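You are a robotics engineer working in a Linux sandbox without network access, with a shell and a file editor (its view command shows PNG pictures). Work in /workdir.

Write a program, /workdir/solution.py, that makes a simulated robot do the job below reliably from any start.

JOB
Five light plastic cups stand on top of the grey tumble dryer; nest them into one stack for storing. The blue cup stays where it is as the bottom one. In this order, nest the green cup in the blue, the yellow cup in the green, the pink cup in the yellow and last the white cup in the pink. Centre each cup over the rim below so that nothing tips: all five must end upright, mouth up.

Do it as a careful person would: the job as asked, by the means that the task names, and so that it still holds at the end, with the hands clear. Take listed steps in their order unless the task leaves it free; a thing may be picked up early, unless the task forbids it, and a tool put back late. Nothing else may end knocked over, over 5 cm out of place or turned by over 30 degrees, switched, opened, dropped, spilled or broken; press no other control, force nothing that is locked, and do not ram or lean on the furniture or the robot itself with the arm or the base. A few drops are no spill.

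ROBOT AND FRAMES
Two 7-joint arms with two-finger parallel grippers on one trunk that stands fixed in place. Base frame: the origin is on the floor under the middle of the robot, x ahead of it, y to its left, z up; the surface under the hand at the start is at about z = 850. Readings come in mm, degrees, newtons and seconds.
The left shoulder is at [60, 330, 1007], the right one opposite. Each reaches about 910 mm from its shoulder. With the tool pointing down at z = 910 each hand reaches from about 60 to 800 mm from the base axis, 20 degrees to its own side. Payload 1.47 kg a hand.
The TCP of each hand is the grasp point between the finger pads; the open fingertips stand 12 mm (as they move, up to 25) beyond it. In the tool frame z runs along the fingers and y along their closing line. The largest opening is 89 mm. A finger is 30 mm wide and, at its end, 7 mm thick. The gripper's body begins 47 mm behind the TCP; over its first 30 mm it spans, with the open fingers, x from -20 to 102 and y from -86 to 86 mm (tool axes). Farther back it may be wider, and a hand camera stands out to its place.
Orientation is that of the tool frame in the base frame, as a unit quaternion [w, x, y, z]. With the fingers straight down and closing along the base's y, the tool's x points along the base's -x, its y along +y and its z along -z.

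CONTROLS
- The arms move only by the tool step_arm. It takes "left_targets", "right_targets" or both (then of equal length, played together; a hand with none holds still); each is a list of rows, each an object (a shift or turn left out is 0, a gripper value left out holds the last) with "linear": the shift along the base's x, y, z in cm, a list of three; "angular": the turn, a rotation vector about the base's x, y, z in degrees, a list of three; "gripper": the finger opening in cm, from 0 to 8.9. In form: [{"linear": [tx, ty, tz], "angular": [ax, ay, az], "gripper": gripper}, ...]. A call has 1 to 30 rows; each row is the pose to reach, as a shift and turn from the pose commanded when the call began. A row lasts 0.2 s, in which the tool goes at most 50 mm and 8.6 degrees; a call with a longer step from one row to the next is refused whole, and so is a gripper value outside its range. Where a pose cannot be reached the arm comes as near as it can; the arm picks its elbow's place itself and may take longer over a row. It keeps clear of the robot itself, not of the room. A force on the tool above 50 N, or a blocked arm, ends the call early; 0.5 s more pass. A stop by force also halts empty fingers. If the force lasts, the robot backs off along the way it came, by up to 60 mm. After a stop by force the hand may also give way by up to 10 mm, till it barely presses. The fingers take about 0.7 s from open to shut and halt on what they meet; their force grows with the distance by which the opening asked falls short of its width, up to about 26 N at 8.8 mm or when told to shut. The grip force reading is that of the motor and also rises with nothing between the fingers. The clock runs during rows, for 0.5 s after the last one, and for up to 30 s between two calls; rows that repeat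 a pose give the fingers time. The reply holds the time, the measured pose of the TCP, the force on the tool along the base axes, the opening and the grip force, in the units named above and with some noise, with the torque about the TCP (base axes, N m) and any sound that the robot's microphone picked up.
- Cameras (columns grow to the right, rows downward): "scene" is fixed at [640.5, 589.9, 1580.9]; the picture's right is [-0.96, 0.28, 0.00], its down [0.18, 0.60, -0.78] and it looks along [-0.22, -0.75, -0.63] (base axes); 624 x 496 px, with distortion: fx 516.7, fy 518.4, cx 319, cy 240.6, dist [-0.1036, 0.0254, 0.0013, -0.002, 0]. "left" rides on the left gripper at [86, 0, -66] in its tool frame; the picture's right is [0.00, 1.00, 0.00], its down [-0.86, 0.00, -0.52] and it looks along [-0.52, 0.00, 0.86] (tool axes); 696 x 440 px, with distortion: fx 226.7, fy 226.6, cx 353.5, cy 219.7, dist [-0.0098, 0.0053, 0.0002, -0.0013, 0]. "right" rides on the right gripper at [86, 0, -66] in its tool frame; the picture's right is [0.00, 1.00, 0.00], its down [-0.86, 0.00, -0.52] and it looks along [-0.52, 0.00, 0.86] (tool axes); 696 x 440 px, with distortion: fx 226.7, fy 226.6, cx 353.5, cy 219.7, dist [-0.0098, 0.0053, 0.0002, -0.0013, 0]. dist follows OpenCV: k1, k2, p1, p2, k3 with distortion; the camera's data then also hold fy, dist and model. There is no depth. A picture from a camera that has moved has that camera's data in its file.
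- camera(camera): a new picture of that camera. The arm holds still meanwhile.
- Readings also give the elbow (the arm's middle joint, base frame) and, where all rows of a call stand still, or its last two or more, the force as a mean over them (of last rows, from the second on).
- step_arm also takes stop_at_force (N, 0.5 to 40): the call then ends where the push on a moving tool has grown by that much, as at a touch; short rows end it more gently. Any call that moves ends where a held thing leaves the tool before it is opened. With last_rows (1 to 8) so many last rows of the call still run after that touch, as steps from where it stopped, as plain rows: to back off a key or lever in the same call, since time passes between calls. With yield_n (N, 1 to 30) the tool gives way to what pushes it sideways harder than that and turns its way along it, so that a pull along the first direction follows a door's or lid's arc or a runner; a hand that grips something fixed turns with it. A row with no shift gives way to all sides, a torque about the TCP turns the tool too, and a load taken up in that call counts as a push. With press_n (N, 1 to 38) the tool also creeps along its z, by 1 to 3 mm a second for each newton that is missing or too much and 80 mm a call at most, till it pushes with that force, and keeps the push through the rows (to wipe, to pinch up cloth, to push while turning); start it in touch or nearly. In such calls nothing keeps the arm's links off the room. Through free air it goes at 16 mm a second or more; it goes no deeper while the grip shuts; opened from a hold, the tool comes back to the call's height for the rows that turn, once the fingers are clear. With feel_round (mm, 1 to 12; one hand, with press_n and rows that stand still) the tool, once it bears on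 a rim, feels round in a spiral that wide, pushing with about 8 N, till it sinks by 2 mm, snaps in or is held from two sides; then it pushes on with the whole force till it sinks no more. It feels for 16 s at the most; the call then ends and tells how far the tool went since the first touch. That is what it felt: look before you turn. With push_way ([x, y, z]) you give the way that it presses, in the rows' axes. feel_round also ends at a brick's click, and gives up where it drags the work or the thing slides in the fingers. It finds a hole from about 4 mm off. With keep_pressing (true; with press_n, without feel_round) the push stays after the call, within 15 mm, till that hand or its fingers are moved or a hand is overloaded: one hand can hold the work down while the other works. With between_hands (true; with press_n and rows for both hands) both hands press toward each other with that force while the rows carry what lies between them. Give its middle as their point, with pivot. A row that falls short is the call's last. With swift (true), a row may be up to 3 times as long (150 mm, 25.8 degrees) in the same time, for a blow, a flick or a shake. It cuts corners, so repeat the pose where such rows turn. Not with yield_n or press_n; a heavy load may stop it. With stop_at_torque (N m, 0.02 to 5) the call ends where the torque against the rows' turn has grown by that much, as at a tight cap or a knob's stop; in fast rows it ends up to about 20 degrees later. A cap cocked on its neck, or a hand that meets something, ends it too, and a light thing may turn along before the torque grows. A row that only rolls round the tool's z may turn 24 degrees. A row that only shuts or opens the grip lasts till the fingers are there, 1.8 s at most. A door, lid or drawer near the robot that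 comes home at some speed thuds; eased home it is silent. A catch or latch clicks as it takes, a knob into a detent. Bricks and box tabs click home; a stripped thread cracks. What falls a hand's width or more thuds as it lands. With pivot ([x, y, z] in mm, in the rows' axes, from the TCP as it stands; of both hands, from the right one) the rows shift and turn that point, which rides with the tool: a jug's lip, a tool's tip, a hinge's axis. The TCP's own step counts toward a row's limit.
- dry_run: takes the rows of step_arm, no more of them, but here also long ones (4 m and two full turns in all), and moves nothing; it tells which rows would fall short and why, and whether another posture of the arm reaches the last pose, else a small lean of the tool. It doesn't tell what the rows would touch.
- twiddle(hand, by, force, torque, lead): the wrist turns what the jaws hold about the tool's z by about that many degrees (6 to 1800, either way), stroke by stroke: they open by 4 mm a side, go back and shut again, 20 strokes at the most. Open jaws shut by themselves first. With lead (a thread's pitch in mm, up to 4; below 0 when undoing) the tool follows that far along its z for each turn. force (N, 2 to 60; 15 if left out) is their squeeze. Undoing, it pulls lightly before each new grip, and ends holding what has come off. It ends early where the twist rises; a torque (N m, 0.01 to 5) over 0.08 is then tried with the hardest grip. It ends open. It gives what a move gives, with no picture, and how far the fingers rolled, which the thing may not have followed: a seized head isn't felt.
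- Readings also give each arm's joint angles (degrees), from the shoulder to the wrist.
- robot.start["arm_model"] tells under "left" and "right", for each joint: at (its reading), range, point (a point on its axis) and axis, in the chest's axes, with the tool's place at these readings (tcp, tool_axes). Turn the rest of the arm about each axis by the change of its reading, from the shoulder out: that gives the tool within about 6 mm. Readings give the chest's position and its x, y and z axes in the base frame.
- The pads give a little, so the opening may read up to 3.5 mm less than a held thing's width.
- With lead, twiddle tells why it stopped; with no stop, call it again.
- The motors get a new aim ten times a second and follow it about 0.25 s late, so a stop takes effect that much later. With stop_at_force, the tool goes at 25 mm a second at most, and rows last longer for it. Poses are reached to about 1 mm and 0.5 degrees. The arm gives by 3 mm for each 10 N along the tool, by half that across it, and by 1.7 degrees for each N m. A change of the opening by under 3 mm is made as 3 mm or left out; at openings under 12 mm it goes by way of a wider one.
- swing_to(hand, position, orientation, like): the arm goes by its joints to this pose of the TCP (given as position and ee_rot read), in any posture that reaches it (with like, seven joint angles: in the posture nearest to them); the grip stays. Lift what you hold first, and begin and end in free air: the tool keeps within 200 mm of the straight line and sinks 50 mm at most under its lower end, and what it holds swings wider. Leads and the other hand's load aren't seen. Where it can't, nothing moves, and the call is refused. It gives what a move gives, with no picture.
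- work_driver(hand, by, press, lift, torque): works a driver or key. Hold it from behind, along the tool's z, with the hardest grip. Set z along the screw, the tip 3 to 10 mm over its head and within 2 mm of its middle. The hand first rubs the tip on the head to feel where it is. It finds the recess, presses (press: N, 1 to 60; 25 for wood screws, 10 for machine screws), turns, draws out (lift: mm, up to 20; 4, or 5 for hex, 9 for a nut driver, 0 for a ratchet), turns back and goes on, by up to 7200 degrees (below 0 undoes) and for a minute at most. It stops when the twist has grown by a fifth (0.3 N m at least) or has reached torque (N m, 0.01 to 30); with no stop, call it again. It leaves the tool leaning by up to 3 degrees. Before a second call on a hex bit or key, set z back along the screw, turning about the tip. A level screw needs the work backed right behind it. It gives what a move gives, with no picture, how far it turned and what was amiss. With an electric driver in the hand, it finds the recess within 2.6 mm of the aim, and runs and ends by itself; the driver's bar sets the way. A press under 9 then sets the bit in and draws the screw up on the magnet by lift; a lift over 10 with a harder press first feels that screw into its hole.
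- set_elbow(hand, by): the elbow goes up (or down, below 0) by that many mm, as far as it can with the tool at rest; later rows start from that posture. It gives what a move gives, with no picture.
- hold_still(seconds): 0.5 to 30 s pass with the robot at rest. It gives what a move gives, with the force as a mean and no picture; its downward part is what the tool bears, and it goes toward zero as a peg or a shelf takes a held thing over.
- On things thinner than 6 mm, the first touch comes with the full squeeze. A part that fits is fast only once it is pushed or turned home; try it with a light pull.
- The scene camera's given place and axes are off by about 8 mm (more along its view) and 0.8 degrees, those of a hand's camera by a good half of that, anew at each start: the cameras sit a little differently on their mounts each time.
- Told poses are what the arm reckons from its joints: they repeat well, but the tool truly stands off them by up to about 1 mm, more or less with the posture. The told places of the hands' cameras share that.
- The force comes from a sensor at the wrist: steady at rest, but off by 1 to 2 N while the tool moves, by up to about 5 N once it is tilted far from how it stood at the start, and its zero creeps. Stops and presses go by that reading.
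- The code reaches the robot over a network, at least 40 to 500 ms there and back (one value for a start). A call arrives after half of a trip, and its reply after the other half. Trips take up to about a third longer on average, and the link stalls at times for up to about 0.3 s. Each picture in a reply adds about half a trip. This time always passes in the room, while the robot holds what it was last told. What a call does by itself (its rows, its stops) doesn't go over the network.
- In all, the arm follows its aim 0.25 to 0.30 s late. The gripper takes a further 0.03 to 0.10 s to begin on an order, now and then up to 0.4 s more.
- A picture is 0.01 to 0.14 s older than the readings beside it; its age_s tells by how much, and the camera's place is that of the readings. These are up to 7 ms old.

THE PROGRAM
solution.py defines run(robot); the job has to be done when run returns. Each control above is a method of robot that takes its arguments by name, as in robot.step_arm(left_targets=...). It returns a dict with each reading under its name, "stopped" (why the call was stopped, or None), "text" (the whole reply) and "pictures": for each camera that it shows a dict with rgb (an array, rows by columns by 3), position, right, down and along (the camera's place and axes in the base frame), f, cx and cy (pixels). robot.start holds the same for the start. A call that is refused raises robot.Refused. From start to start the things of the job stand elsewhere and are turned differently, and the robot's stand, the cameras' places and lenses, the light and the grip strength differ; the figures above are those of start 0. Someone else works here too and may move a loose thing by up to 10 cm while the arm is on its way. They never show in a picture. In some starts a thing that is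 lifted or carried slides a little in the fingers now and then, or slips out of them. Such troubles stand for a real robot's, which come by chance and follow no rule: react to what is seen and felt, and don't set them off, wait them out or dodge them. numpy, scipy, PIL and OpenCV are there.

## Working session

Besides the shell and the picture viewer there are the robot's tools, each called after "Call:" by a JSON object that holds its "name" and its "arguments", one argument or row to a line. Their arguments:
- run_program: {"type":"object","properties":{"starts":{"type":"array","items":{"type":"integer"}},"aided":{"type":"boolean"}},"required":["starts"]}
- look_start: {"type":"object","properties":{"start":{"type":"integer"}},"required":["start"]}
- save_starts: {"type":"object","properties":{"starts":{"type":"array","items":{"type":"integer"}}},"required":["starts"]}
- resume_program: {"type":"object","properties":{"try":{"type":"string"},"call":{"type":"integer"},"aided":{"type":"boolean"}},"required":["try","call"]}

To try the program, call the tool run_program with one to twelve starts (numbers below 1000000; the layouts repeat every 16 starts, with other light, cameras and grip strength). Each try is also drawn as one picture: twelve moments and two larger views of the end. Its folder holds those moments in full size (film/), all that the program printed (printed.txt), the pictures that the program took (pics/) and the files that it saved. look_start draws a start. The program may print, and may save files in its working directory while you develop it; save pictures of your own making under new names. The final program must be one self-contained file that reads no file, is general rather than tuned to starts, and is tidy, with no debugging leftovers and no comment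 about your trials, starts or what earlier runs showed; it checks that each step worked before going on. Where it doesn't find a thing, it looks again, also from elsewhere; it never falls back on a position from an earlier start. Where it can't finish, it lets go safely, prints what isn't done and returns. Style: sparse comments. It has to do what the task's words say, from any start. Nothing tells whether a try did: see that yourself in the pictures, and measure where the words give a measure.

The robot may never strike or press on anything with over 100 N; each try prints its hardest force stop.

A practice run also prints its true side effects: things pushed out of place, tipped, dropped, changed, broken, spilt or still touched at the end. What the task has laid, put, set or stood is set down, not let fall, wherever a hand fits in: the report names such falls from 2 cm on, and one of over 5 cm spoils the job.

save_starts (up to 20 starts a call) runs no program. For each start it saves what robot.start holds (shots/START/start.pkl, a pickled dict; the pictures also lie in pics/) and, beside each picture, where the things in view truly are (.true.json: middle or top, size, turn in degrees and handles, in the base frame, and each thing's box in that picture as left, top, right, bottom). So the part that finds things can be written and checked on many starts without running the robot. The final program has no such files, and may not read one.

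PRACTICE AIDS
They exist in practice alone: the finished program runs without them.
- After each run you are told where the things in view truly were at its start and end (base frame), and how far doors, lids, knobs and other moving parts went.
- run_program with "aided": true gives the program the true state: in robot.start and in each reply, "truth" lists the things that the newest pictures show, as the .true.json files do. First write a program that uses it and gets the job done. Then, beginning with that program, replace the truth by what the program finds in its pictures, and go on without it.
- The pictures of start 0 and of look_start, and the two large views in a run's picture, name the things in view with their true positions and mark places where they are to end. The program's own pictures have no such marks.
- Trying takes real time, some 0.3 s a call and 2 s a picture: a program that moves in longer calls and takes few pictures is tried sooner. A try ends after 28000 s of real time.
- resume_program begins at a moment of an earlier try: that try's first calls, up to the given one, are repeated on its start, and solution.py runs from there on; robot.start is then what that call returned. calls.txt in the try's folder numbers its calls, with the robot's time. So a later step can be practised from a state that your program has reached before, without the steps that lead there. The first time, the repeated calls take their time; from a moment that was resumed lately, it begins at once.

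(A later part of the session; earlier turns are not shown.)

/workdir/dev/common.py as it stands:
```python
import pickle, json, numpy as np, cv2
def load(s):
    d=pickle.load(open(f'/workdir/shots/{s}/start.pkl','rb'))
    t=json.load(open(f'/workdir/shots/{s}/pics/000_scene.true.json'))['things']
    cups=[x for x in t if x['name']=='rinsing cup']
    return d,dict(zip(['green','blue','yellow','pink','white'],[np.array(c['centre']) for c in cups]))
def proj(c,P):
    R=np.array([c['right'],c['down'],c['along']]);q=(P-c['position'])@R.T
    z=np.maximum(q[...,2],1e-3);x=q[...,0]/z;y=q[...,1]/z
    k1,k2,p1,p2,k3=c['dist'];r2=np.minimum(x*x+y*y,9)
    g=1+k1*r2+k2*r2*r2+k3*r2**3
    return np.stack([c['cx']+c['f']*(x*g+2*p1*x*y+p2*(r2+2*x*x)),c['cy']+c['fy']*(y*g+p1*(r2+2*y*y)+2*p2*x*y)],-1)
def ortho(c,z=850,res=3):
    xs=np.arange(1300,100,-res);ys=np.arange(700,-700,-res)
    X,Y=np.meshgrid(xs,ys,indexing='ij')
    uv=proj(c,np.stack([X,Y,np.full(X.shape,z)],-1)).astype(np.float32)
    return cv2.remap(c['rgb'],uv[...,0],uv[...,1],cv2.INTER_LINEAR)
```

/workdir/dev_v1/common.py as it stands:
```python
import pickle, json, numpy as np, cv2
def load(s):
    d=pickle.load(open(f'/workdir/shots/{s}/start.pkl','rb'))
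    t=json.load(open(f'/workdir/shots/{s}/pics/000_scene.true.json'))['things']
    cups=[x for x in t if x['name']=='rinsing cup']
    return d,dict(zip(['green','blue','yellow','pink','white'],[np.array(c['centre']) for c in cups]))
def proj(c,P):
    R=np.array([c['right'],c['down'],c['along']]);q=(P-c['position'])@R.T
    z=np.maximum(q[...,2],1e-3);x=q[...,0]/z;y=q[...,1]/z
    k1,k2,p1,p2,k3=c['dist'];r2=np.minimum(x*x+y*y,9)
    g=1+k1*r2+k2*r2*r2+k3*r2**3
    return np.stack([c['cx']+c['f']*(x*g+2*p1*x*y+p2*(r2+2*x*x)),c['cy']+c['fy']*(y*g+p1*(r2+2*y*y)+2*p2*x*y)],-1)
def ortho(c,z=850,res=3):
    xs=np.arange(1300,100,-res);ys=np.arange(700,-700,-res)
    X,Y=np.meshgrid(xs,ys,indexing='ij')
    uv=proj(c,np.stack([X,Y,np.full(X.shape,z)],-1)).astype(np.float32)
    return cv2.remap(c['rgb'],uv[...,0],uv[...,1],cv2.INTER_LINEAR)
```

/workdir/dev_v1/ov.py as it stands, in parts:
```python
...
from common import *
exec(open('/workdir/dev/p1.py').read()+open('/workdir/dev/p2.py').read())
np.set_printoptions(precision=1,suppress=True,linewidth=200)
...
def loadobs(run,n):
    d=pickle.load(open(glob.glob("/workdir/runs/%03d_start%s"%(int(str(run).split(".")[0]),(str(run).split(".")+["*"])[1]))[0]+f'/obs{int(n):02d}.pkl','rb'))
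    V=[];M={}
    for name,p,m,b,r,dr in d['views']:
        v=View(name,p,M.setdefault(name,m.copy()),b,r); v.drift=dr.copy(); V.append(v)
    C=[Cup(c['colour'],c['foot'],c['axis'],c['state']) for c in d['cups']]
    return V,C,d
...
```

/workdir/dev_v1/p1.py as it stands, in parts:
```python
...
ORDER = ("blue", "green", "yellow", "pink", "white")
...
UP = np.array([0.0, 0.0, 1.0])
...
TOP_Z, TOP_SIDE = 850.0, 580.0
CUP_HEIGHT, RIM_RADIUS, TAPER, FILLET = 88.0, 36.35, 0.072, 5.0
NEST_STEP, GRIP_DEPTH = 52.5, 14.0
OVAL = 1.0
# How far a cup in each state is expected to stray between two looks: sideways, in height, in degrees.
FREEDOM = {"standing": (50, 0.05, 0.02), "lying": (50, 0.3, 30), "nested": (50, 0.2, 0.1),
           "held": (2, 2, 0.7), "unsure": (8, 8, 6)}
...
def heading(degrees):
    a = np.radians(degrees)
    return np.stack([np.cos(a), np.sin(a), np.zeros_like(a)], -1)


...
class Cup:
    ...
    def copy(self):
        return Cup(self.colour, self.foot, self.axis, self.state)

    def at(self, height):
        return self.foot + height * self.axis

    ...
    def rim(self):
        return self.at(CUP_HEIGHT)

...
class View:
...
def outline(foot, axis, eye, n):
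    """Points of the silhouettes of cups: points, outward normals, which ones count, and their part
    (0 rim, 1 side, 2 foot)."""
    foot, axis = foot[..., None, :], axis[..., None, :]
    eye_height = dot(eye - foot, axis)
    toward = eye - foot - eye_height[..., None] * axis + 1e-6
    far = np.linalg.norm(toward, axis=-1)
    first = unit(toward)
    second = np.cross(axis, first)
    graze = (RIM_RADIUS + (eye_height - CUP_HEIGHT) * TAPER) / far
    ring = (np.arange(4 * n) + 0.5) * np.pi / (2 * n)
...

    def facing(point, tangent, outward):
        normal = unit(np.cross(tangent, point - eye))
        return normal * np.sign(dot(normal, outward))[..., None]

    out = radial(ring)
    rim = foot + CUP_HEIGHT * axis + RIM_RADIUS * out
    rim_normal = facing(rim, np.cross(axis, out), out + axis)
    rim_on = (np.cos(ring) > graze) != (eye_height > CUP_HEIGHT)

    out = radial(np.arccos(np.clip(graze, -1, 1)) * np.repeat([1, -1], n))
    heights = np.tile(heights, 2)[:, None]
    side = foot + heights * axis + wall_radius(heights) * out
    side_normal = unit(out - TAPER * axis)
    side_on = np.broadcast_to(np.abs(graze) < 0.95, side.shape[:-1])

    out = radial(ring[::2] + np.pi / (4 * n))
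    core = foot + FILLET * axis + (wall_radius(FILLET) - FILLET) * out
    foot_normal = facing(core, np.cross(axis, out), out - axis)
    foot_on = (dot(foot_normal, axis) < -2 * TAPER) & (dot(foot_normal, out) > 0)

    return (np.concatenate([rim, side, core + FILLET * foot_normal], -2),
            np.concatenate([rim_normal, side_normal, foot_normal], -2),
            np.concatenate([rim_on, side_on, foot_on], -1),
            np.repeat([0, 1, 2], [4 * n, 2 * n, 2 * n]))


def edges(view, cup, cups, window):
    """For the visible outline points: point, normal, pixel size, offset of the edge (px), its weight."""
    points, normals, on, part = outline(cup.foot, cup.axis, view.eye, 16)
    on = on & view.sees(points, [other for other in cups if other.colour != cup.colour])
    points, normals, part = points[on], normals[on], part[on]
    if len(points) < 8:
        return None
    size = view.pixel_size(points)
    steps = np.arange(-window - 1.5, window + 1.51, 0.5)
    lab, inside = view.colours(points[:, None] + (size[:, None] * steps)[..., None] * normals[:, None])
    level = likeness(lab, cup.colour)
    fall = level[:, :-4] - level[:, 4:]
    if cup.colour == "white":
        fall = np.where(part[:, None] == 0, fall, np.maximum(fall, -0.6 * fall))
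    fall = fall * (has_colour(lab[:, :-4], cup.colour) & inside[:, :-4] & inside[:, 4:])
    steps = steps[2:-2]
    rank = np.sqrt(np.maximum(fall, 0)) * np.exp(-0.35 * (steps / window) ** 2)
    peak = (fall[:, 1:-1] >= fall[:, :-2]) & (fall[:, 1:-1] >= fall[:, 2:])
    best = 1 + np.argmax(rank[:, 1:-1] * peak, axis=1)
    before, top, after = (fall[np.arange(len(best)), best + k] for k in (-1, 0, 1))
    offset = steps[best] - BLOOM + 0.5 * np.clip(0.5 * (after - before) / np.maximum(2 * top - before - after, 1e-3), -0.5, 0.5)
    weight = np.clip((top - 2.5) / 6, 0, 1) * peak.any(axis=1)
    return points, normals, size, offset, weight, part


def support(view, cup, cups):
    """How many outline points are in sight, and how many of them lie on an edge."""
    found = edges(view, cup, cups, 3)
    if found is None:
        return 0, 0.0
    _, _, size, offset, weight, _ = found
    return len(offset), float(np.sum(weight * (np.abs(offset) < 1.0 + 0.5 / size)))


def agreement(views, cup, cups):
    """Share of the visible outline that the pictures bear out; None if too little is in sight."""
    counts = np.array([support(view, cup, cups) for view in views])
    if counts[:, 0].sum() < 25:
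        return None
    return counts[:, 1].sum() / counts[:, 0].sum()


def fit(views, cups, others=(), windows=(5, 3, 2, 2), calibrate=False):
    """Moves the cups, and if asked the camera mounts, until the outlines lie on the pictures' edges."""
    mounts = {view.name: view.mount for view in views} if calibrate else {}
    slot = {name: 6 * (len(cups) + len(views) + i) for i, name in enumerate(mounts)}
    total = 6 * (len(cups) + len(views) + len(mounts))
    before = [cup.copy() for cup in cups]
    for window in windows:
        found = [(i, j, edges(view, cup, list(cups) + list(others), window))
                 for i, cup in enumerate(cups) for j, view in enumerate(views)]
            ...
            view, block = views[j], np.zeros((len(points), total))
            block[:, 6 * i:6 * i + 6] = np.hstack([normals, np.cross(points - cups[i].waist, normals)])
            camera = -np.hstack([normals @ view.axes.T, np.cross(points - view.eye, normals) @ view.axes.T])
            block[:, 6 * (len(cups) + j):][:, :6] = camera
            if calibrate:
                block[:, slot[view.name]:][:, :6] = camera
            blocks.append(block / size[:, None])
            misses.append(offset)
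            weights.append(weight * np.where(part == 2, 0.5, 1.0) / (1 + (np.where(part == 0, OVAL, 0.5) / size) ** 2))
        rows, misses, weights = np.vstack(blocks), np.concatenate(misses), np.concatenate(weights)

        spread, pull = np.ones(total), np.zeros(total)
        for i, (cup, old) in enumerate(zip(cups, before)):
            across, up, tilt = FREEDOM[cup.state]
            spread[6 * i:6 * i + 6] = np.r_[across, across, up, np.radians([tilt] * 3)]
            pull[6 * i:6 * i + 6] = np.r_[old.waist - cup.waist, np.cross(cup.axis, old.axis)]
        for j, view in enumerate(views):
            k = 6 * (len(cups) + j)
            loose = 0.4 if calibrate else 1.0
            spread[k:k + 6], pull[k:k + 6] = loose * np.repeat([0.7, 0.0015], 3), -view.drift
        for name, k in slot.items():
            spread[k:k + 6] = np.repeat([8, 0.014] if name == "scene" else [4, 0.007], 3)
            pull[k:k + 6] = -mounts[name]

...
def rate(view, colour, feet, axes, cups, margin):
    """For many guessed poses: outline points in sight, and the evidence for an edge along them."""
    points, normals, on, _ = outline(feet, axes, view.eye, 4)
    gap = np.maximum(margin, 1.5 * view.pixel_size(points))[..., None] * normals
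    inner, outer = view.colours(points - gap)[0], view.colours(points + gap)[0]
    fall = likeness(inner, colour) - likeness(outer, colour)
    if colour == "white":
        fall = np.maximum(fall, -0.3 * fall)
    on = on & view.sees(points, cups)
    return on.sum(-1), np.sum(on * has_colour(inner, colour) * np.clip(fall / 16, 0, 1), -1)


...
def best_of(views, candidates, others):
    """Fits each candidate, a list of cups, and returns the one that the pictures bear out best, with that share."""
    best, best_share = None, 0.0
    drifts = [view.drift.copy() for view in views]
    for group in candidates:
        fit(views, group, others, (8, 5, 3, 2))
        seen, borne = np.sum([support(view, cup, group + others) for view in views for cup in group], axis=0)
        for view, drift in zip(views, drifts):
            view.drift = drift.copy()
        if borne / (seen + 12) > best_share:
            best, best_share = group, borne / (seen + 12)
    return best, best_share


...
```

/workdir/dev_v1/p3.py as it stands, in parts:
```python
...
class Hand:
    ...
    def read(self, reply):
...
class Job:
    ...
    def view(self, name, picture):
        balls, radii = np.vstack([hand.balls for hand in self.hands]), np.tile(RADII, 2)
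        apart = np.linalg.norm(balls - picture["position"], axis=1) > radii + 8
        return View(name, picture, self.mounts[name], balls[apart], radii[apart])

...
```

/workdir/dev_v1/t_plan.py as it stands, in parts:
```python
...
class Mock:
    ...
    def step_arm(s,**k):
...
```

```bash
cd /workdir && python3 - <<'E'
s=open('dev/p1.py').read()
s=s.replace("CUP_HEIGHT, RIM_RADIUS, TAPER, FILLET = 88.0, 36.35, 0.072, 5.0","CUP_HEIGHT, RIM_RADIUS, LIP_RADIUS, TAPER, FILLET = 88.0, 36.35, 34.0, 0.072, 5.0")
s=s.replace('''    (0 rim, 1 side, 2 foot)."""''','''    (0 rim, 1 side, 2 foot, 3 the near lip against the inside)."""''')
s=s.replace('''    rim_on = (np.cos(ring) > graze) != (eye_height > CUP_HEIGHT)
''','''    rim_on = (np.cos(ring) > graze) != (eye_height > CUP_HEIGHT)
    lip = foot + CUP_HEIGHT * axis + LIP_RADIUS * out
    lip_normal = facing(lip, np.cross(axis, out), axis - out)
    lip_on = (np.cos(ring) > graze + 0.2) & (eye_height > CUP_HEIGHT + 0.25 * far)
''')
s=s.replace('''    return (np.concatenate([rim, side, core + FILLET * foot_normal], -2),
            np.concatenate([rim_normal, side_normal, foot_normal], -2),
            np.concatenate([rim_on, side_on, foot_on], -1),
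            np.repeat([0, 1, 2], [4 * n, 2 * n, 2 * n]))''','''    return (np.concatenate([rim, side, core + FILLET * foot_normal, lip], -2),
            np.concatenate([rim_normal, side_normal, foot_normal, lip_normal], -2),
            np.concatenate([rim_on, side_on, foot_on, lip_on], -1),
            np.repeat([0, 1, 2, 3], [4 * n, 2 * n, 2 * n, 4 * n]))''')
s=s.replace('''        fall = np.where(part[:, None] == 0, fall, np.maximum(fall, -0.6 * fall))''','''        fall = np.where(part[:, None] % 3 == 0, fall, np.maximum(fall, -0.6 * fall))''')
s=s.replace('''weights.append(weight * np.where(part == 2, 0.5, 1.0) / (1 + (np.where(part == 0, OVAL, 0.5) / size) ** 2))''','''weights.append(weight * PART_WEIGHT[part] / (1 + (PART_ERROR[part] / size) ** 2))''')
s=s.replace('''OVAL = 1.0
''','''PART_WEIGHT, PART_ERROR = np.array([1, 1, 0.5, 1]), np.array([1, 0.5, 0.5, 1])
''')
s=s.replace('''    points, normals, on, _ = outline(feet, axes, view.eye, 4)
''','''    points, normals, on = (array[:, :32] for array in outline(feet, axes, view.eye, 4)[:3])
''')
s=s.replace('''            across, up, tilt = FREEDOM[cup.state]
''','''            across, up, tilt = FREEDOM[cup.state]
            across = 50 if calibrate or free else across
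''').replace("windows=(5, 3, 2, 2), calibrate=False):","windows=(5, 3, 2, 2), calibrate=False, free=False):").replace("fit(views, group, others, (8, 5, 3, 2))","fit(views, group, others, (8, 5, 3, 2), free=group[0].state not in ('held', 'unsure'))")
open('dev/p1.py','w').write(s)
E
cat > dev/t_replay.py <<'E'
import sys; sys.path.insert(0,'/workdir/dev')
from ov import *
import os,collections
RUNS=['7.0','8.1','8.2','8.3','8.5','9.4','9.5','9.6','9.7','10.8','10.9','10.10','10.11','10.12','10.13','10.14','10.15']
opts=dict(a.split('=') for a in sys.argv[1:])
SG=float(opts.get('sg',50)); TOPONLY=int(opts.get('top',0)); VERB=int(opts.get('v',0))
PART_WEIGHT[3]=float(opts.get('lip',1)); LIP_RADIUS=float(opts.get('lr',34)); PART_WEIGHT[2]=float(opts.get('foot',.5))
FREEDOM['standing']=(SG,.05,.02); FREEDOM['nested']=(SG,float(opts.get('nz',.2)),.1)
FREEDOM['unsure']=(8,8,float(opts.get('ut',6)))
if 'ht' in opts: FREEDOM['held']=(2,2,float(opts['ht']))
if 'runs' in opts: RUNS=opts['runs'].split(',')
stats=collections.defaultdict(list)
def err(c,truth):
    t=min(truth,key=lambda t:np.linalg.norm(np.array(t['centre'])-c.at(44)))
    d=c.at(44)-np.array(t['centre'])
    return d if np.linalg.norm(d)<20 else np.full(3,np.nan)
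for run in RUNS:
    mine={};old={};mounts=None; seq=0
    for n in range(1,70):
        try: V,C,d=loadobs(run,n)
        except FileNotFoundError: break
        if mounts is None:
            mounts={v.name:v.mount for v in V}; fit(V,C,windows=(3,2,2),calibrate=True); mine={c.colour:c for c in C}; old={c.colour:c.copy() for c in C}
            stats['survey']+=[err(c,d['truth']) for c in C]
            continue
        for v in V: v.mount=mounts[v.name]; v.drift[:]=0
        cups=[]
        for c in C:
            o=old.get(c.colour); m=mine.get(c.colour); old[c.colour]=c.copy()
            if o is not None and c.state in('standing','nested') and (o.state==c.state or o.state=='unsure') and np.linalg.norm(o.foot-c.foot)<30 and m is not None:
                if m.state=='unsure' and TOPONLY: w=m.waist; m.axis=UP.copy(); m.foot=w-74*UP
                m.state=c.state; cups.append(m)
            else: cups.append(c)
        mine={c.colour:c for c in cups}
        h=1+sum(c.state=='nested' for c in cups); top=mine[ORDER[h-1]]
        low=[mine[k] for k in ORDER[:h-1]] if TOPONLY else []
        for k,c in enumerate(low): c.foot=np.r_[top.foot[:2],c.foot[2]]; c.axis=UP.copy()
        fit(V,[c for c in cups if c not in low],low)
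        held=[c for c in cups if c.state=='held']
        if held and len(V)==3 and np.linalg.norm((held[0].foot-top.rim))<200 and held[0].foot[2]>top.rim[2]:
            kind='final' if np.linalg.norm((held[0].foot-top.rim))<25 else 'near'
            e=err(held[0],d['truth'])-err(top,d['truth']); stats[kind].append(e); stats['lean'].append(np.r_[held[0].lean,0,0])
            if VERB and np.linalg.norm(e[:2])>2: print(run,n,kind,held[0].colour,e,err(top,d['truth']),round(held[0].lean,1))
        if held and held[0].colour=='white':
            stats['wshare'].append(np.r_[1-(agreement(V,held[0],cups) or 1),0,0])
        for c in cups:
            if c.state=='unsure': stats['unsure'].append(err(c,d['truth'])); stats['ulean'].append(np.r_[c.lean,0,0])
print(sys.argv[1:])
for k,a in stats.items():
    a=np.array(a); a=a[~np.isnan(a).any(1)]; r=np.linalg.norm(a[:,:2],axis=1)
    print(' %-7s n=%d rms %.2f p90 %.2f max %.2f  z %.2f+-%.2f'%(k,len(a),np.sqrt((r**2).mean()),np.percentile(r,90),r.max(),a[:,2].mean(),a[:,2].std()))
E
export OMP_NUM_THREADS=1; (time python3 dev/t_replay.py lip=0 > /tmp/a.txt) & python3 dev/t_replay.py lip=1 > /tmp/b.txt; wait; cat /tmp/a.txt /tmp/b.txt
```

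```text
['lip=0']
 survey  n=85 rms 1.52 p90 2.45 max 3.93  z 0.00+-0.02
 near    n=68 rms 1.14 p90 1.92 max 2.33  z -0.44+-0.73
 lean    n=146 rms 0.79 p90 0.99 max 4.69  z 0.00+-0.00
 final   n=78 rms 1.18 p90 1.91 max 3.15  z -0.63+-0.90
 wshare  n=50 rms 0.22 p90 0.34 max 0.56  z 0.00+-0.00
 unsure  n=61 rms 1.56 p90 2.57 max 3.68  z -0.56+-0.64
 ulean   n=61 rms 1.29 p90 1.92 max 3.26  z 0.00+-0.00
['lip=1']
 survey  n=85 rms 1.47 p90 2.42 max 3.64  z 0.00+-0.02
 near    n=68 rms 1.20 p90 1.86 max 2.84  z -0.44+-0.74
 lean    n=146 rms 0.81 p90 1.00 max 4.63  z 0.00+-0.00
 final   n=78 rms 1.11 p90 1.75 max 3.39  z -0.66+-0.88
 wshare  n=50 rms 0.22 p90 0.35 max 0.58  z 0.00+-0.00
 unsure  n=61 rms 1.58 p90 2.60 max 3.36  z -0.39+-0.57
 ulean   n=61 rms 1.02 p90 1.49 max 3.82  z 0.00+-0.00
real	0m38.303s
user	0m36.590s
sys	0m1.063s
```

```bash
cd /workdir && export OMP_NUM_THREADS=1; run(){ python3 dev/t_replay.py "$@"; }; (run sg=1.5; run sg=1.5 top=1; run sg=1.5 top=1 foot=0.15 ) > /tmp/a.txt & (run sg=0.7 top=1; run sg=1.5 top=1 ut=1.5 nz=0.5; run sg=1.5 top=1 ht=0.25 v=1) > /tmp/b.txt; wait; cat /tmp/a.txt /tmp/b.txt; python3 dev/ov.py 10.12:27:w 10.12:28:w 9.6:35:y
```

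```text
['sg=1.5']
 survey  n=85 rms 1.47 p90 2.42 max 3.64  z 0.00+-0.02
 near    n=68 rms 1.20 p90 1.94 max 2.80  z -0.44+-0.73
 lean    n=146 rms 0.81 p90 1.00 max 4.63  z 0.00+-0.00
 final   n=78 rms 1.09 p90 1.74 max 3.22  z -0.66+-0.89
 wshare  n=50 rms 0.23 p90 0.35 max 0.58  z 0.00+-0.00
 unsure  n=61 rms 1.46 p90 2.37 max 3.14  z -0.38+-0.59
 ulean   n=61 rms 1.03 p90 1.53 max 3.81  z 0.00+-0.00
['sg=1.5', 'top=1']
 survey  n=85 rms 1.47 p90 2.42 max 3.64  z 0.00+-0.02
 near    n=68 rms 1.09 p90 1.67 max 2.69  z -0.48+-0.73
 lean    n=146 rms 0.81 p90 1.02 max 4.62  z 0.00+-0.00
 final   n=78 rms 1.08 p90 1.67 max 3.20  z -0.69+-0.89
 wshare  n=50 rms 0.22 p90 0.33 max 0.58  z 0.00+-0.00
 unsure  n=61 rms 1.48 p90 2.37 max 3.10  z -0.19+-0.63
 ulean   n=61 rms 1.03 p90 1.53 max 3.85  z 0.00+-0.00
['sg=1.5', 'top=1', 'foot=0.15']
 survey  n=85 rms 1.49 p90 2.41 max 4.02  z 0.00+-0.02
 near    n=68 rms 1.09 p90 1.59 max 2.71  z -0.51+-0.75
 lean    n=146 rms 0.80 p90 1.02 max 4.70  z 0.00+-0.00
 final   n=78 rms 1.11 p90 1.67 max 3.39  z -0.64+-0.88
 wshare  n=50 rms 0.23 p90 0.35 max 0.58  z 0.00+-0.00
 unsure  n=61 rms 1.48 p90 2.34 max 3.24  z -0.21+-0.63
 ulean   n=61 rms 1.03 p90 1.55 max 3.93  z 0.00+-0.00
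['sg=0.7', 'top=1']
 survey  n=85 rms 1.47 p90 2.42 max 3.64  z 0.00+-0.02
 near    n=68 rms 1.07 p90 1.68 max 2.58  z -0.47+-0.72
 lean    n=146 rms 0.81 p90 1.03 max 4.63  z 0.00+-0.00
 final   n=78 rms 1.03 p90 1.57 max 2.85  z -0.67+-0.89
 wshare  n=50 rms 0.22 p90 0.33 max 0.58  z 0.00+-0.00
 unsure  n=61 rms 1.43 p90 2.25 max 3.18  z -0.20+-0.63
 ulean   n=61 rms 1.03 p90 1.51 max 3.78  z 0.00+-0.00
['sg=1.5', 'top=1', 'ut=1.5', 'nz=0.5']
 survey  n=85 rms 1.47 p90 2.42 max 3.64  z 0.00+-0.02
 near    n=68 rms 1.09 p90 1.67 max 2.69  z -0.52+-0.72
 lean    n=146 rms 0.81 p90 1.01 max 4.62  z 0.00+-0.00
 final   n=78 rms 1.07 p90 1.66 max 3.14  z -0.78+-0.83
 wshare  n=50 rms 0.22 p90 0.33 max 0.58  z 0.00+-0.00
 unsure  n=61 rms 1.47 p90 2.39 max 3.01  z -0.17+-0.63
 ulean   n=61 rms 0.94 p90 1.34 max 3.44  z 0.00+-0.00
7.0 20 final pink [ 0.5 -2.  -1.2] [-0.9  0.3  0. ] 0.2
7.0 22 final pink [ 0.5 -3.3 -1.6] [-1.1  1.5  0.9] 0.7
7.0 23 final pink [ 0.8 -2.6 -1.7] [-1.2  1.5  0.9] 0.4
8.2 27 near white [0.7 2.2 1.2] [ 0.8 -1.4 -1.8] 0.3
8.3 21 final pink [-1.9 -0.7 -0.5] [2.3 1.6 0. ] 0.1
9.4 20 near pink [-0.9  1.9 -0.5] [ 2.6 -0.2 -0.2] 0.3
9.6 34 near pink [ 2.4 -0.6 -1.8] [-2.6 -1.5  0.5] 0.2
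9.6 35 final pink [ 1.8 -1.  -2.6] [-2.6 -1.   0.5] 0.5
9.6 36 near pink [ 2.7  0.8 -1.9] [-2.6 -1.6  0.5] 1.2
9.6 38 near pink [ 2.1  1.  -3. ] [-2.8 -2.2  1.5] 2.8
9.6 39 final pink [ 2.1  1.6 -3.4] [-3.4 -3.1  1.4] 0.7
['sg=1.5', 'top=1', 'ht=0.25', 'v=1']
 survey  n=85 rms 1.47 p90 2.42 max 3.64  z 0.00+-0.02
 near    n=68 rms 1.09 p90 1.65 max 2.80  z -0.46+-0.73
 lean    n=146 rms 0.74 p90 0.78 max 4.89  z 0.00+-0.00
 final   n=78 rms 1.09 p90 1.70 max 3.30  z -0.68+-0.89
 wshare  n=50 rms 0.23 p90 0.35 max 0.60  z 0.00+-0.00
 unsure  n=61 rms 1.48 p90 2.37 max 3.11  z -0.19+-0.63
 ulean   n=61 rms 1.03 p90 1.56 max 3.85  z 0.00+-0.00
```

View /tmp/v.png

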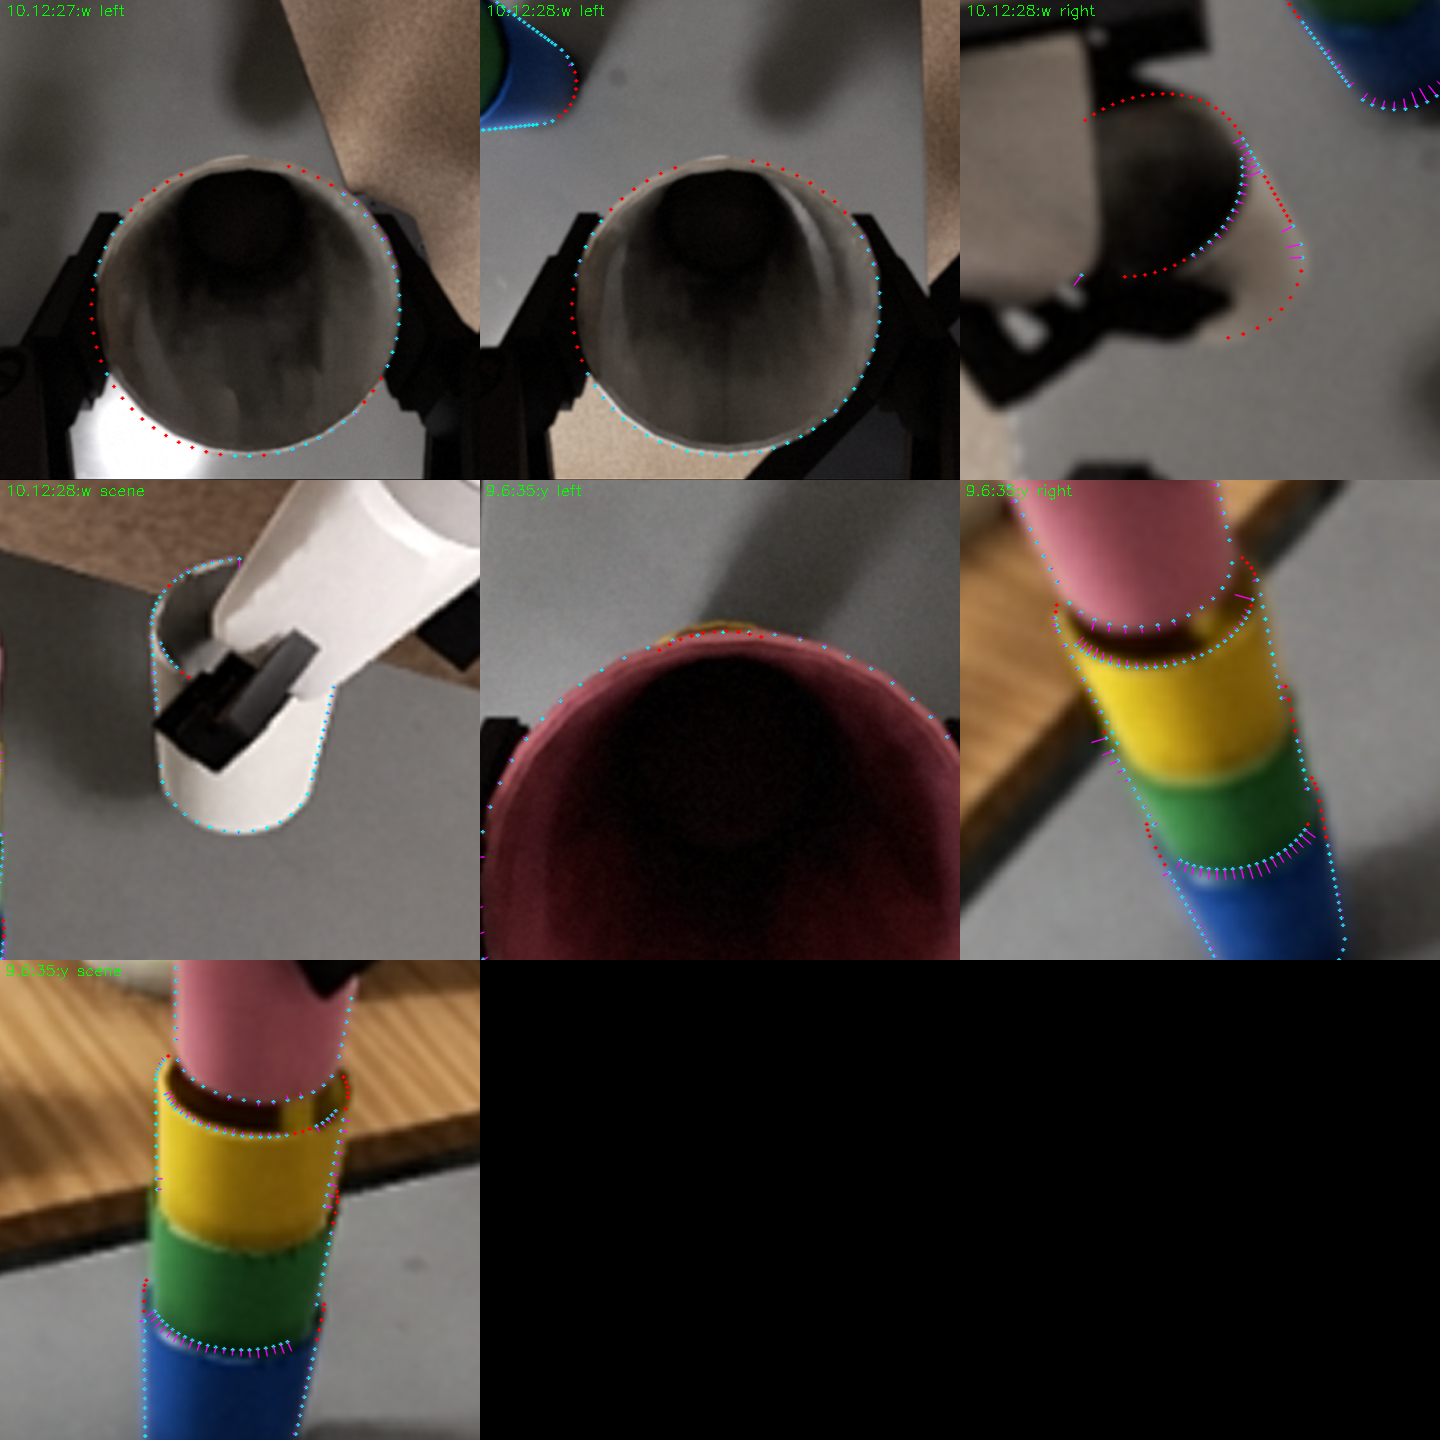

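```bash
cd /workdir && python3 - <<'E'
s=open('dev/p1.py').read()
s=s.replace("lip_on = (np.cos(ring) > graze + 0.2) & (eye_height > CUP_HEIGHT + 0.25 * far)","lip_on = (np.cos(ring) > 0.3 + 0.5 * graze) & (graze < 1.05) & (eye_height > CUP_HEIGHT + 0.25 * far)")
open('dev/p1.py','w').write(s)
s=open('dev/t_replay.py').read()
s=s.replace('''        fit(V,[c for c in cups if c not in low],low)
        held=[c for c in cups if c.state=='held']
''','''        held=[c for c in cups if c.state=='held']
        fit(V,[c for c in cups if c not in low],low)
        if held and 'own' in opts:
            own=min(V,key=lambda v:np.linalg.norm(v.eye-held[0].rim)); own.drift[:]=0
            fit([own],[top,held[0]],[c for c in cups if c not in (top,held[0])])
''')
s=s.replace('''mounts={v.name:v.mount for v in V}; fit(V,C,windows=(3,2,2),calibrate=True);''','''mounts={v.name:v.mount for v in V}
            for k in range(int(opts.get('more',0))):
                W=loadobs(run,3+k)[0]
                for v in W: v.mount=mounts[v.name]; v.drift[:]=0
                V=V+W
            fit(V,C,windows=(3,2,2),calibrate=True)
            if VERB>1: print(run,*[np.r_[m[:3],np.degrees(m[3:])*10] for m in mounts.values()])
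           ''')
open('dev/t_replay.py','w').write(s)
E
sed -i 's/^            mine={c.colour:c for c in C}; old/            mine={c.colour:c for c in C}; old/' dev/t_replay.py
export OMP_NUM_THREADS=1; run(){ python3 dev/t_replay.py "$@"; }; (run sg=1 top=1 v=2; run sg=1 top=1 own=1) > /tmp/a.txt & (run sg=1 top=1 more=2; run sg=1 top=1 more=2 own=1) > /tmp/b.txt; wait; cat /tmp/a.txt /tmp/b.txt
```

```text
7.0 [ 4.9 -7.4  0.   1.3 -7.6  3.1] [-3.5 -0.   4.3  2.4  1.3 -1. ] [-1.9 -0.2 -3.6 -5.8  3.1  3.1]
7.0 22 final pink [ 0.5 -3.1 -1.6] [-1.1  1.3  0.9] 0.5
7.0 23 final pink [ 0.8 -2.5 -1.6] [-1.2  1.4  0.9] 0.3
8.1 [-1.3  0.1  3.   7.4 -4.7 -8.2] [ 3.8 -0.4  6.2 -3.9 -1.1  5.2] [ 2.8 -2.5  0.  -3.6  2.6  2.1]
8.1 27 near white [-1.6  1.2  0. ] [ 1.8 -0.2 -0.8] 0.5
8.2 [-7.1 -9.   9.8  2.8  2.8  7.7] [ 5.6 -0.3 -1.9  0.2 -3.   1.1] [-1.3  1.9  5.  -0.8 -3.9  2.7]
8.2 27 near white [0.7 2.  0.7] [ 0.7 -1.3 -1.8] 0.2
8.3 [  0.2  -3.5 -11.9   7.3  -6.3   0.3] [-0.3 -1.6  2.6 -2.7 -0.5  0.7] [ 1.  -3.2  2.9 -5.   2.5 -4.5]
8.3 21 final pink [-1.9 -0.9 -0.5] [2.3 1.6 0. ] 0.6
8.5 [ 0.1 -3.4  0.1 -3.2  5.2  0.3] [-0.4 -1.8  1.1  1.1  0.5  1. ] [ 2.1 -3.1 -3.8  2.2 -3.6  0.3]
9.4 [-11.8  -0.2   0.4  -2.6   7.1  -3.3] [ 0.4 -3.2 13.3 -6.   6.6  1.9] [-1.7 -5.2  7.3 -4.6 -3.4  3.7]
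9.4 20 near pink [-0.9  1.9 -0.5] [ 2.7 -0.2 -0.2] 0.3
9.5 [ 0.5 -3.4 -0.  -3.2  5.   0.1] [ 0.1 -1.5  1.1  1.5  0.1  1. ] [ 2.  -3.  -3.8  2.3 -3.5  0.1]
9.6 [-1.   5.2  4.1 -8.8  6.6 -4.4] [-4.2  1.1  0.9  1.1 -2.6 -3. ] [-4.5  0.3  7.7 -1.9 -1.4 -2.8]
9.6 34 near pink [ 2.5 -0.5 -1.8] [-2.6 -1.5  0.5] 0.2
9.6 35 final pink [ 1.8 -0.9 -2.7] [-2.7 -1.2  0.5] 0.7
9.6 36 near pink [ 2.4  0.9 -1.9] [-2.5 -1.6  0.5] 1.5
9.6 38 near pink [ 2.   0.9 -3. ] [-2.7 -2.1  1.4] 3.0
9.6 39 final pink [ 1.9  1.2 -3.4] [-3.2 -2.7  1.4] 0.8
9.7 [ 2.3  5.4  4.2 -2.3 -9.6 -5.2] [ 0.3 -0.3  3.2  0.4  3.1 -1.3] [-1.1 -2.4  3.4 -2.5 -1.8 -1.4]
10.8 [ 4.5  3.2  9.9 -5.5 -1.4 11.6] [ 2.9 -2.6 -6.  -1.8 -1.2  0.7] [ 0.7 -0.7  5.  -1.4 -4.7 -1.8]
10.9 [-2.7  0.5 -9.   5.7 -3.1  1.2] [-1.8 -3.5 -1.2 -0.8 -3.3 -1.9] [ 1.1  0.9  3.1 -2.5 -4.   5. ]
10.10 [ 3.4  6.6 -0.7 -7.  -5.5  8.6] [-2.9 -0.7 -6.3 -1.3 -1.3 -0.7] [ 2.7 -2.2  2.2 -2.7  0.7  1.7]
10.11 [ 1.5 -8.2 12.6 -2.  -5.6 -4.9] [1.9 1.  7.4 1.9 0.7 5. ] [  1.3  -0.4 -10.   -4.3   1.1   1. ]
10.12 [ 8.5  1.6 -5.4  5.5 -0.7 -3.2] [ 1.1 -3.8  1.1  2.2  3.7 -2.5] [-4.2  2.3  9.7 -0.2  0.9 -2.8]
10.13 [ 6.  -1.1 -1.4  0.1  1.7  0.6] [  4.3   0.3 -10.4   3.3  -5.2   0.8] [ 1.2  1.9 -1.2  1.2 -0.2  3.1]
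10.14 [ 4.2 -2.   1.7  7.4 -0.8  0.3] [ 2.4  2.   0.5  0.2  0.8 -2.5] [ 2.6 -3.3 -6.1 -2.6  1.4  0.6]
10.15 [-3.9  5.7 -9.   0.4  2.9  1.5] [-1.2  4.  -0.9 -2.9  1.7 -2.1] [-3.2  3.7  1.7  2.7  0.4 -4.2]
['sg=1', 'top=1', 'v=2']
 survey  n=85 rms 1.47 p90 2.43 max 3.62  z 0.00+-0.02
 near    n=68 rms 1.06 p90 1.56 max 2.57  z -0.46+-0.71
 lean    n=146 rms 0.81 p90 1.02 max 4.61  z 0.00+-0.00
 final   n=78 rms 1.07 p90 1.60 max 3.11  z -0.67+-0.88
 wshare  n=50 rms 0.22 p90 0.35 max 0.48  z 0.00+-0.00
 unsure  n=61 rms 1.45 p90 2.35 max 3.19  z -0.19+-0.63
 ulean   n=61 rms 1.03 p90 1.57 max 3.82  z 0.00+-0.00
['sg=1', 'top=1', 'own=1']
 survey  n=85 rms 1.47 p90 2.43 max 3.62  z 0.00+-0.02
 near    n=68 rms 1.22 p90 1.83 max 2.34  z -0.13+-0.99
 lean    n=146 rms 0.82 p90 1.05 max 4.77  z 0.00+-0.00
 final   n=78 rms 1.16 p90 1.70 max 3.36  z -0.28+-1.03
 wshare  n=50 rms 0.22 p90 0.35 max 0.49  z 0.00+-0.00
 unsure  n=61 rms 1.44 p90 2.31 max 3.21  z -0.20+-0.63
 ulean   n=61 rms 1.04 p90 1.54 max 3.77  z 0.00+-0.00
['sg=1', 'top=1', 'more=2']
 survey  n=85 rms 1.47 p90 2.35 max 3.42  z 0.00+-0.02
 near    n=68 rms 1.07 p90 1.54 max 2.55  z -0.51+-0.72
 lean    n=146 rms 0.81 p90 0.99 max 4.61  z 0.00+-0.00
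 final   n=78 rms 1.05 p90 1.56 max 3.18  z -0.74+-0.82
 wshare  n=50 rms 0.23 p90 0.36 max 0.59  z 0.00+-0.00
 unsure  n=61 rms 1.47 p90 2.48 max 3.06  z -0.29+-0.61
 ulean   n=61 rms 1.03 p90 1.56 max 3.82  z 0.00+-0.00
['sg=1', 'top=1', 'more=2', 'own=1']
 survey  n=85 rms 1.47 p90 2.35 max 3.42  z 0.00+-0.02
 near    n=68 rms 1.23 p90 1.84 max 2.29  z -0.27+-0.95
 lean    n=146 rms 0.82 p90 1.08 max 4.78  z 0.00+-0.00
 final   n=78 rms 1.14 p90 1.67 max 3.38  z -0.44+-0.95
 wshare  n=50 rms 0.23 p90 0.34 max 0.54  z 0.00+-0.00
 unsure  n=61 rms 1.46 p90 2.44 max 3.08  z -0.29+-0.61
 ulean   n=61 rms 1.04 p90 1.68 max 3.82  z 0.00+-0.00
```

```bash
cd /workdir && cat > solution.py <<'E'
import numpy as np
np.set_printoptions(precision=3, suppress=True)
def run(robot):
    def show(tag, r):
        print(tag, r["left_position"], r["left_wrist_force"], r["left_moment"], (r.get("stopped") or "")[:30])
        return np.array(r["left_position"]), np.array(r["left_wrist_force"]), np.array(r["left_moment"])
    p0, _, _ = show("start", robot.start)
    for shift in ([0, 0], [0, 5], [6, 0], [2.5, -5]):
        r = robot.step_arm(left_targets=[{"linear": [shift[0] / 10, shift[1] / 10, 0]}] * 3)
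        _, f0, m0 = show("above", r)
        r = robot.step_arm(left_targets=[{"linear": [0, 0, -0.25 * (k + 1)]} for k in range(12)], stop_at_force=3)
        p, f, m = show("stop", r)
        for j in range(3):
            r = robot.step_arm(left_targets=[{"linear": [0, 0, -0.1 if j else 0]}] * 3)
            p, f, m = show("rest", r)
            print("    df", f - f0, "dm", m - m0)
        r = robot.camera(camera="scene")
        print([(t["centre"], t.get("tilt")) for t in r["truth"] if t["name"] == "rinsing cup"])
        r = robot.step_arm(left_targets=[{"linear": [0, 0, (p0[2] - p[2]) / 10]}] * 3)
        p = np.array(r["left_position"])
        r = robot.step_arm(left_targets=[{"linear": ((p0 - p) / 10).tolist()}] * 3)
E
```

```text
(no output)
```

Call:
{"name": "resume_program", "arguments": {
  "try": "009_start6",
  "call": 186,
  "aided": true
}}

```text
start 6: the program ran to its end; ended at 375 s after 32 calls; force stops 0; side effects: cup is still touched; picture: runs/011_start6/film.png
truly, at the start (base frame, mm): rinsing cup middle [556.0, 144.0, 894.0], turned 45.0 degrees; rinsing cup middle [736.0, 100.0, 894.0], turned 85.0 degrees; rinsing cup middle [576.0, -226.0, 894.0], turned 172.0 degrees; rinsing cup middle [843.0, 210.0, 894.0], turned -124.0 degrees; rinsing cup middle [834.0, -118.0, 894.0], turned 14.0 degrees; spray bottle trigger middle [650.0, 436.0, 1075.0], turned to -0.0 degrees (shut 0.0, open 20.0)
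truly, at the end (base frame, mm): rinsing cup middle [737.0, 99.0, 944.0], turned 56.0 degrees; rinsing cup middle [737.0, 99.0, 894.0], turned 85.0 degrees; rinsing cup middle [737.0, 99.0, 996.0], turned -157.0 degrees; rinsing cup middle [738.0, 99.0, 1099.0], turned -135.0 degrees; rinsing cup middle [834.0, -118.0, 894.0], turned 14.0 degrees; spray bottle trigger middle [650.0, 436.0, 1075.0], turned to -0.0 degrees (shut 0.0, open 20.0); spray bottle middle [650.0, 400.0, 985.0], turned -90.0 degrees; tumble dryer water tank middle [588.0, 148.0, 768.0], slid to 0.0 (shut 0.0, open 200.0); refill pump middle [904.0, 500.0, 1162.0], slid to -0.0 (shut 0.0, open 30.0); tumble dryer program dial middle [506.0, -35.0, 776.0], turned to -0.0 degrees (shut 0.0, open 315.0)
truly, parts that move: spray bottle trigger turns from 0 (shut) to 20 (open) degrees: -0 at the start, -0 to -0 on the way, -0 at the end; tumble dryer water tank slides from 0 (shut) to 200 (open) mm: 0 at the start, 0 to 0 on the way, 0 at the end; tumble dryer program dial turns from 0 (shut) to 315 (open) degrees: -0 at the start, -0 to -0 on the way, -0 at the end; tumble dryer power button slides from 0 (shut) to 2 (open) mm: -0 at the start, -0 to -0 on the way, -0 at the end; tumble dryer start button slides from 0 (shut) to 2 (open) mm: -0 at the start, -0 to -0 on the way, -0 at the end; refill pump slides from 0 (shut) to 30 (open) mm: -0 at the start, -0 to -0 on the way, -0 at the end
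5] [0.1, 0.3, -0.1] [-0.06, 0.0, -0.02] 
stop [733.1, 97.0, 1098.8] [0.1, 0.2, -0.1] [-0.02, -0.04, 0.0] 
rest [733.2, 97.1, 1098.7] [0.0, 0.2, -0.3] [-0.02, -0.06, 0.01] 
    df [-0.1 -0.1 -0.2] dm [ 0.04 -0.06  0.03]
rest [733.1, 97.1, 1097.7] [0.3, 0.0, -0.2] [0.0, -0.03, 0.02] 
    df [ 0.2 -0.3 -0.1] dm [ 0.06 -0.03  0.04]
rest [732.9, 97.0, 1096.3] [0.0, 0.1, -0.1] [-0.01, -0.06, 0.02] 
    df [-0.1 -0.2  0. ] dm [ 0.05 -0.06  0.04]
[([736.0, 99.0, 946.0], 0), ([737.0, 99.0, 894.0], 0), ([736.0, 99.0, 998.0], 0), ([734.0, 98.0, 1066.0], 0), ([834.0, -118.0, 894.0], 0)]
above [733.6, 102.8, 1128.4] [0.4, 0.4, -0.4] [-0.06, 0.01, -0.02] 
stop [733.9, 103.0, 1115.0] [0.1, 0.4, 0.3] [-0.07, 0.01, -0.02] stopped in row 8 (left hand): 
rest [733.8, 102.5, 1115.5] [0.2, 0.8, -0.4] [-0.11, -0.02, -0.05] 
    df [-0.2  0.4  0. ] dm [-0.05 -0.03 -0.03]
rest [733.7, 102.6, 1114.5] [-0.1, 0.4, -0.3] [-0.07, -0.06, -0.02] 
    df [-0.5  0.   0.1] dm [-0.01 -0.07  0.  ]
rest [733.7, 102.4, 1113.4] [0.0, 0.3, -0.6] [-0.09, -0.07, -0.03] 
    df [-0.4 -0.1 -0.2] dm [-0.03 -0.08 -0.01]
[([736.0, 99.0, 945.0], 0), ([737.0, 99.0, 894.0], 0), ([736.0, 100.0, 997.0], 1), ([735.0, 104.0, 1083.0], 0), ([834.0, -118.0, 894.0], 0)]
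above [738.8, 97.2, 1128.6] [0.2, 0.5, -0.6] [-0.08, -0.02, -0.02] 
stop [739.2, 97.4, 1113.7] [0.7, 0.3, -0.7] [-0.05, 0.03, -0.01] stopped in row 9 (left hand): 
rest [739.1, 97.3, 1114.4] [0.5, 0.3, -0.6] [-0.04, 0.01, -0.01] 
    df [ 0.3 -0.2  0. ] dm [0.04 0.03 0.01]
rest [739.4, 97.3, 1113.6] [0.5, 0.5, -0.4] [-0.09, -0.01, -0.02] 
    df [0.3 0.  0.2] dm [-0.01  0.01  0.  ]
rest [739.4, 97.1, 1113.3] [0.6, 0.3, 1.1] [-0.14, -0.04, -0.03] 
    df [ 0.4 -0.2  1.7] dm [-0.06 -0.02 -0.01]
[([737.0, 99.0, 945.0], 0), ([737.0, 99.0, 894.0], 0), ([737.0, 99.0, 996.0], 0), ([743.0, 99.0, 1083.0], 4), ([834.0, -118.0, 894.0], 0)]
above [735.8, 92.8, 1128.8] [0.5, 0.3, -0.7] [-0.05, 0.0, -0.01] 
stop [735.7, 92.1, 1113.9] [0.6, 0.8, -0.5] [-0.1, 0.01, -0.03] stopped in row 9 (left hand): 
rest [735.8, 92.1, 1114.0] [0.5, 0.8, -0.6] [-0.11, 0.02, -0.04] 
    df [0.  0.5 0.1] dm [-0.06  0.02 -0.03]
rest [735.7, 92.1, 1113.8] [0.5, 0.5, 1.1] [-0.14, -0.02, -0.02] 
    df [0.  0.2 1.8] dm [-0.09 -0.02 -0.01]
rest [735.6, 92.0, 1113.6] [0.6, 0.6, 2.0] [-0.17, -0.03, -0.03] 
    df [0.1 0.3 2.7] dm [-0.12 -0.03 -0.02]
[([737.0, 99.0, 944.0], 0), ([737.0, 99.0, 894.0], 0), ([737.0, 99.0, 996.0], 0), ([739.0, 93.0, 1084.0], 4), ([834.0, -118.0, 894.0], 0)]
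```

```bash
cd /workdir && cat > dev/t_white.py <<'E'
import sys; sys.path.insert(0,'/workdir/dev')
from ov import *
RUNS=['7.0','8.1','8.2','8.3','8.5','9.4','9.5','9.6','9.7','10.8','10.9','10.10','10.11','10.12','10.13','10.14','10.15']
src=open('/workdir/dev/p1.py').read()
line='fall = np.where(part[:, None] % 3 == 0, fall, np.maximum(fall, -0.6 * fall))'
i=src.index('def edges'); j=src.index('def support'); body=src[i:j]
variants={'now':line,
 'any':'fall = np.where(part[:, None] == 3, fall, np.maximum(fall, -0.6 * fall))',
 'lab':'fall = np.where(part[:, None] == 3, fall, np.maximum(fall, 0.6 * np.linalg.norm((lab[:, :-4] - lab[:, 4:]) * [1, 2.5, 2.5], axis=-1)))',
 'chroma':'fall = np.maximum(np.where(part[:, None] % 3 == 0, fall, np.maximum(fall, -0.6 * fall)), 1.5 * np.linalg.norm((lab[:, :-4] - lab[:, 4:])[..., 1:], axis=-1))'}
data=[]
for run in RUNS:
    for n in range(2,45):
        try: V,C,d=loadobs(run,n)
        except FileNotFoundError: break
        w=[c for c in C if c.colour=='white']
        if w and w[0].state!='lying' and (n%4==0 or w[0].state!='standing' or min(np.linalg.norm(v.eye-w[0].rim) for v in V)<280): data.append((run,n))
for name in sys.argv[1:]:
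    exec(body.replace(line,variants[name])); rng=np.random.default_rng(0); R=[];F=[]
    for run,n in data:
        V,C,d=loadobs(run,n); w=[c for c in C if c.colour=='white'][0]; O=[c for c in C if c is not w]
        if agreement(V,w,C) is None: continue
        w.foot[:2]+=rng.normal(size=2)*1.5; fit(V,[w],O)
        t=min(d['truth'],key=lambda t:np.linalg.norm(np.array(t['centre'])-w.at(44))); e=w.at(44)-t['centre']
        R.append((agreement(V,w,C) or 1,np.linalg.norm(e[:2]),w.state=='held',run,n))
        g=w.copy(); g.foot[:2]+=heading(rng.uniform(0,360))[:2]*rng.uniform(25,90); fit(V,[g],O); F.append(agreement(V,g,O+[g]) or 0)
    s=np.array([r[0] for r in R]); e=np.array([r[1] for r in R]); h=np.array([r[2] for r in R]); ok=e<15
    print(name,len(R),'share min/p2/p10/med',np.percentile(s,[0,2,10,50])*100,'err rms standing %.2f held %.2f'%(np.sqrt((e[ok&~h]**2).mean()),np.sqrt((e[ok&h]**2).mean())),'false share med/p90/p98/max',np.percentile(F,[50,90,98,100])*100,[(r[3],r[4],round(r[0],2)) for r in sorted(R)[:5]])
E
export OMP_NUM_THREADS=1; python3 dev/t_white.py now any > /tmp/a.txt & python3 dev/t_white.py lab chroma > /tmp/b.txt; wait; cat /tmp/a.txt /tmp/b.txt
```

```text
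now 212 share min/p2/p10/med [33.3 61.6 78.2 92.2] err rms standing 2.03 held 1.66 false share med/p90/p98/max [ 9.1 17.2 31.5 91. ] [('10.12', 27, np.float64(0.33)), ('10.14', 28, np.float64(0.4)), ('9.6', 43, np.float64(0.56)), ('10.12', 28, np.float64(0.6)), ('10.8', 26, np.float64(0.61))]
any 212 share min/p2/p10/med [33.3 61.6 78.2 92.2] err rms standing 2.03 held 1.66 false share med/p90/p98/max [ 9.1 17.2 31.5 91. ] [('10.12', 27, np.float64(0.33)), ('10.14', 28, np.float64(0.4)), ('9.6', 43, np.float64(0.56)), ('10.12', 28, np.float64(0.6)), ('10.8', 26, np.float64(0.61))]
lab 212 share min/p2/p10/med [33.3 61.6 78.2 92.2] err rms standing 2.03 held 1.66 false share med/p90/p98/max [ 9.1 17.2 31.5 91. ] [('10.12', 27, np.float64(0.33)), ('10.14', 28, np.float64(0.4)), ('9.6', 43, np.float64(0.56)), ('10.12', 28, np.float64(0.6)), ('10.8', 26, np.float64(0.61))]
chroma 212 share min/p2/p10/med [33.3 61.6 78.2 92.2] err rms standing 2.03 held 1.66 false share med/p90/p98/max [ 9.1 17.2 31.5 91. ] [('10.12', 27, np.float64(0.33)), ('10.14', 28, np.float64(0.4)), ('9.6', 43, np.float64(0.56)), ('10.12', 28, np.float64(0.6)), ('10.8', 26, np.float64(0.61))]
```

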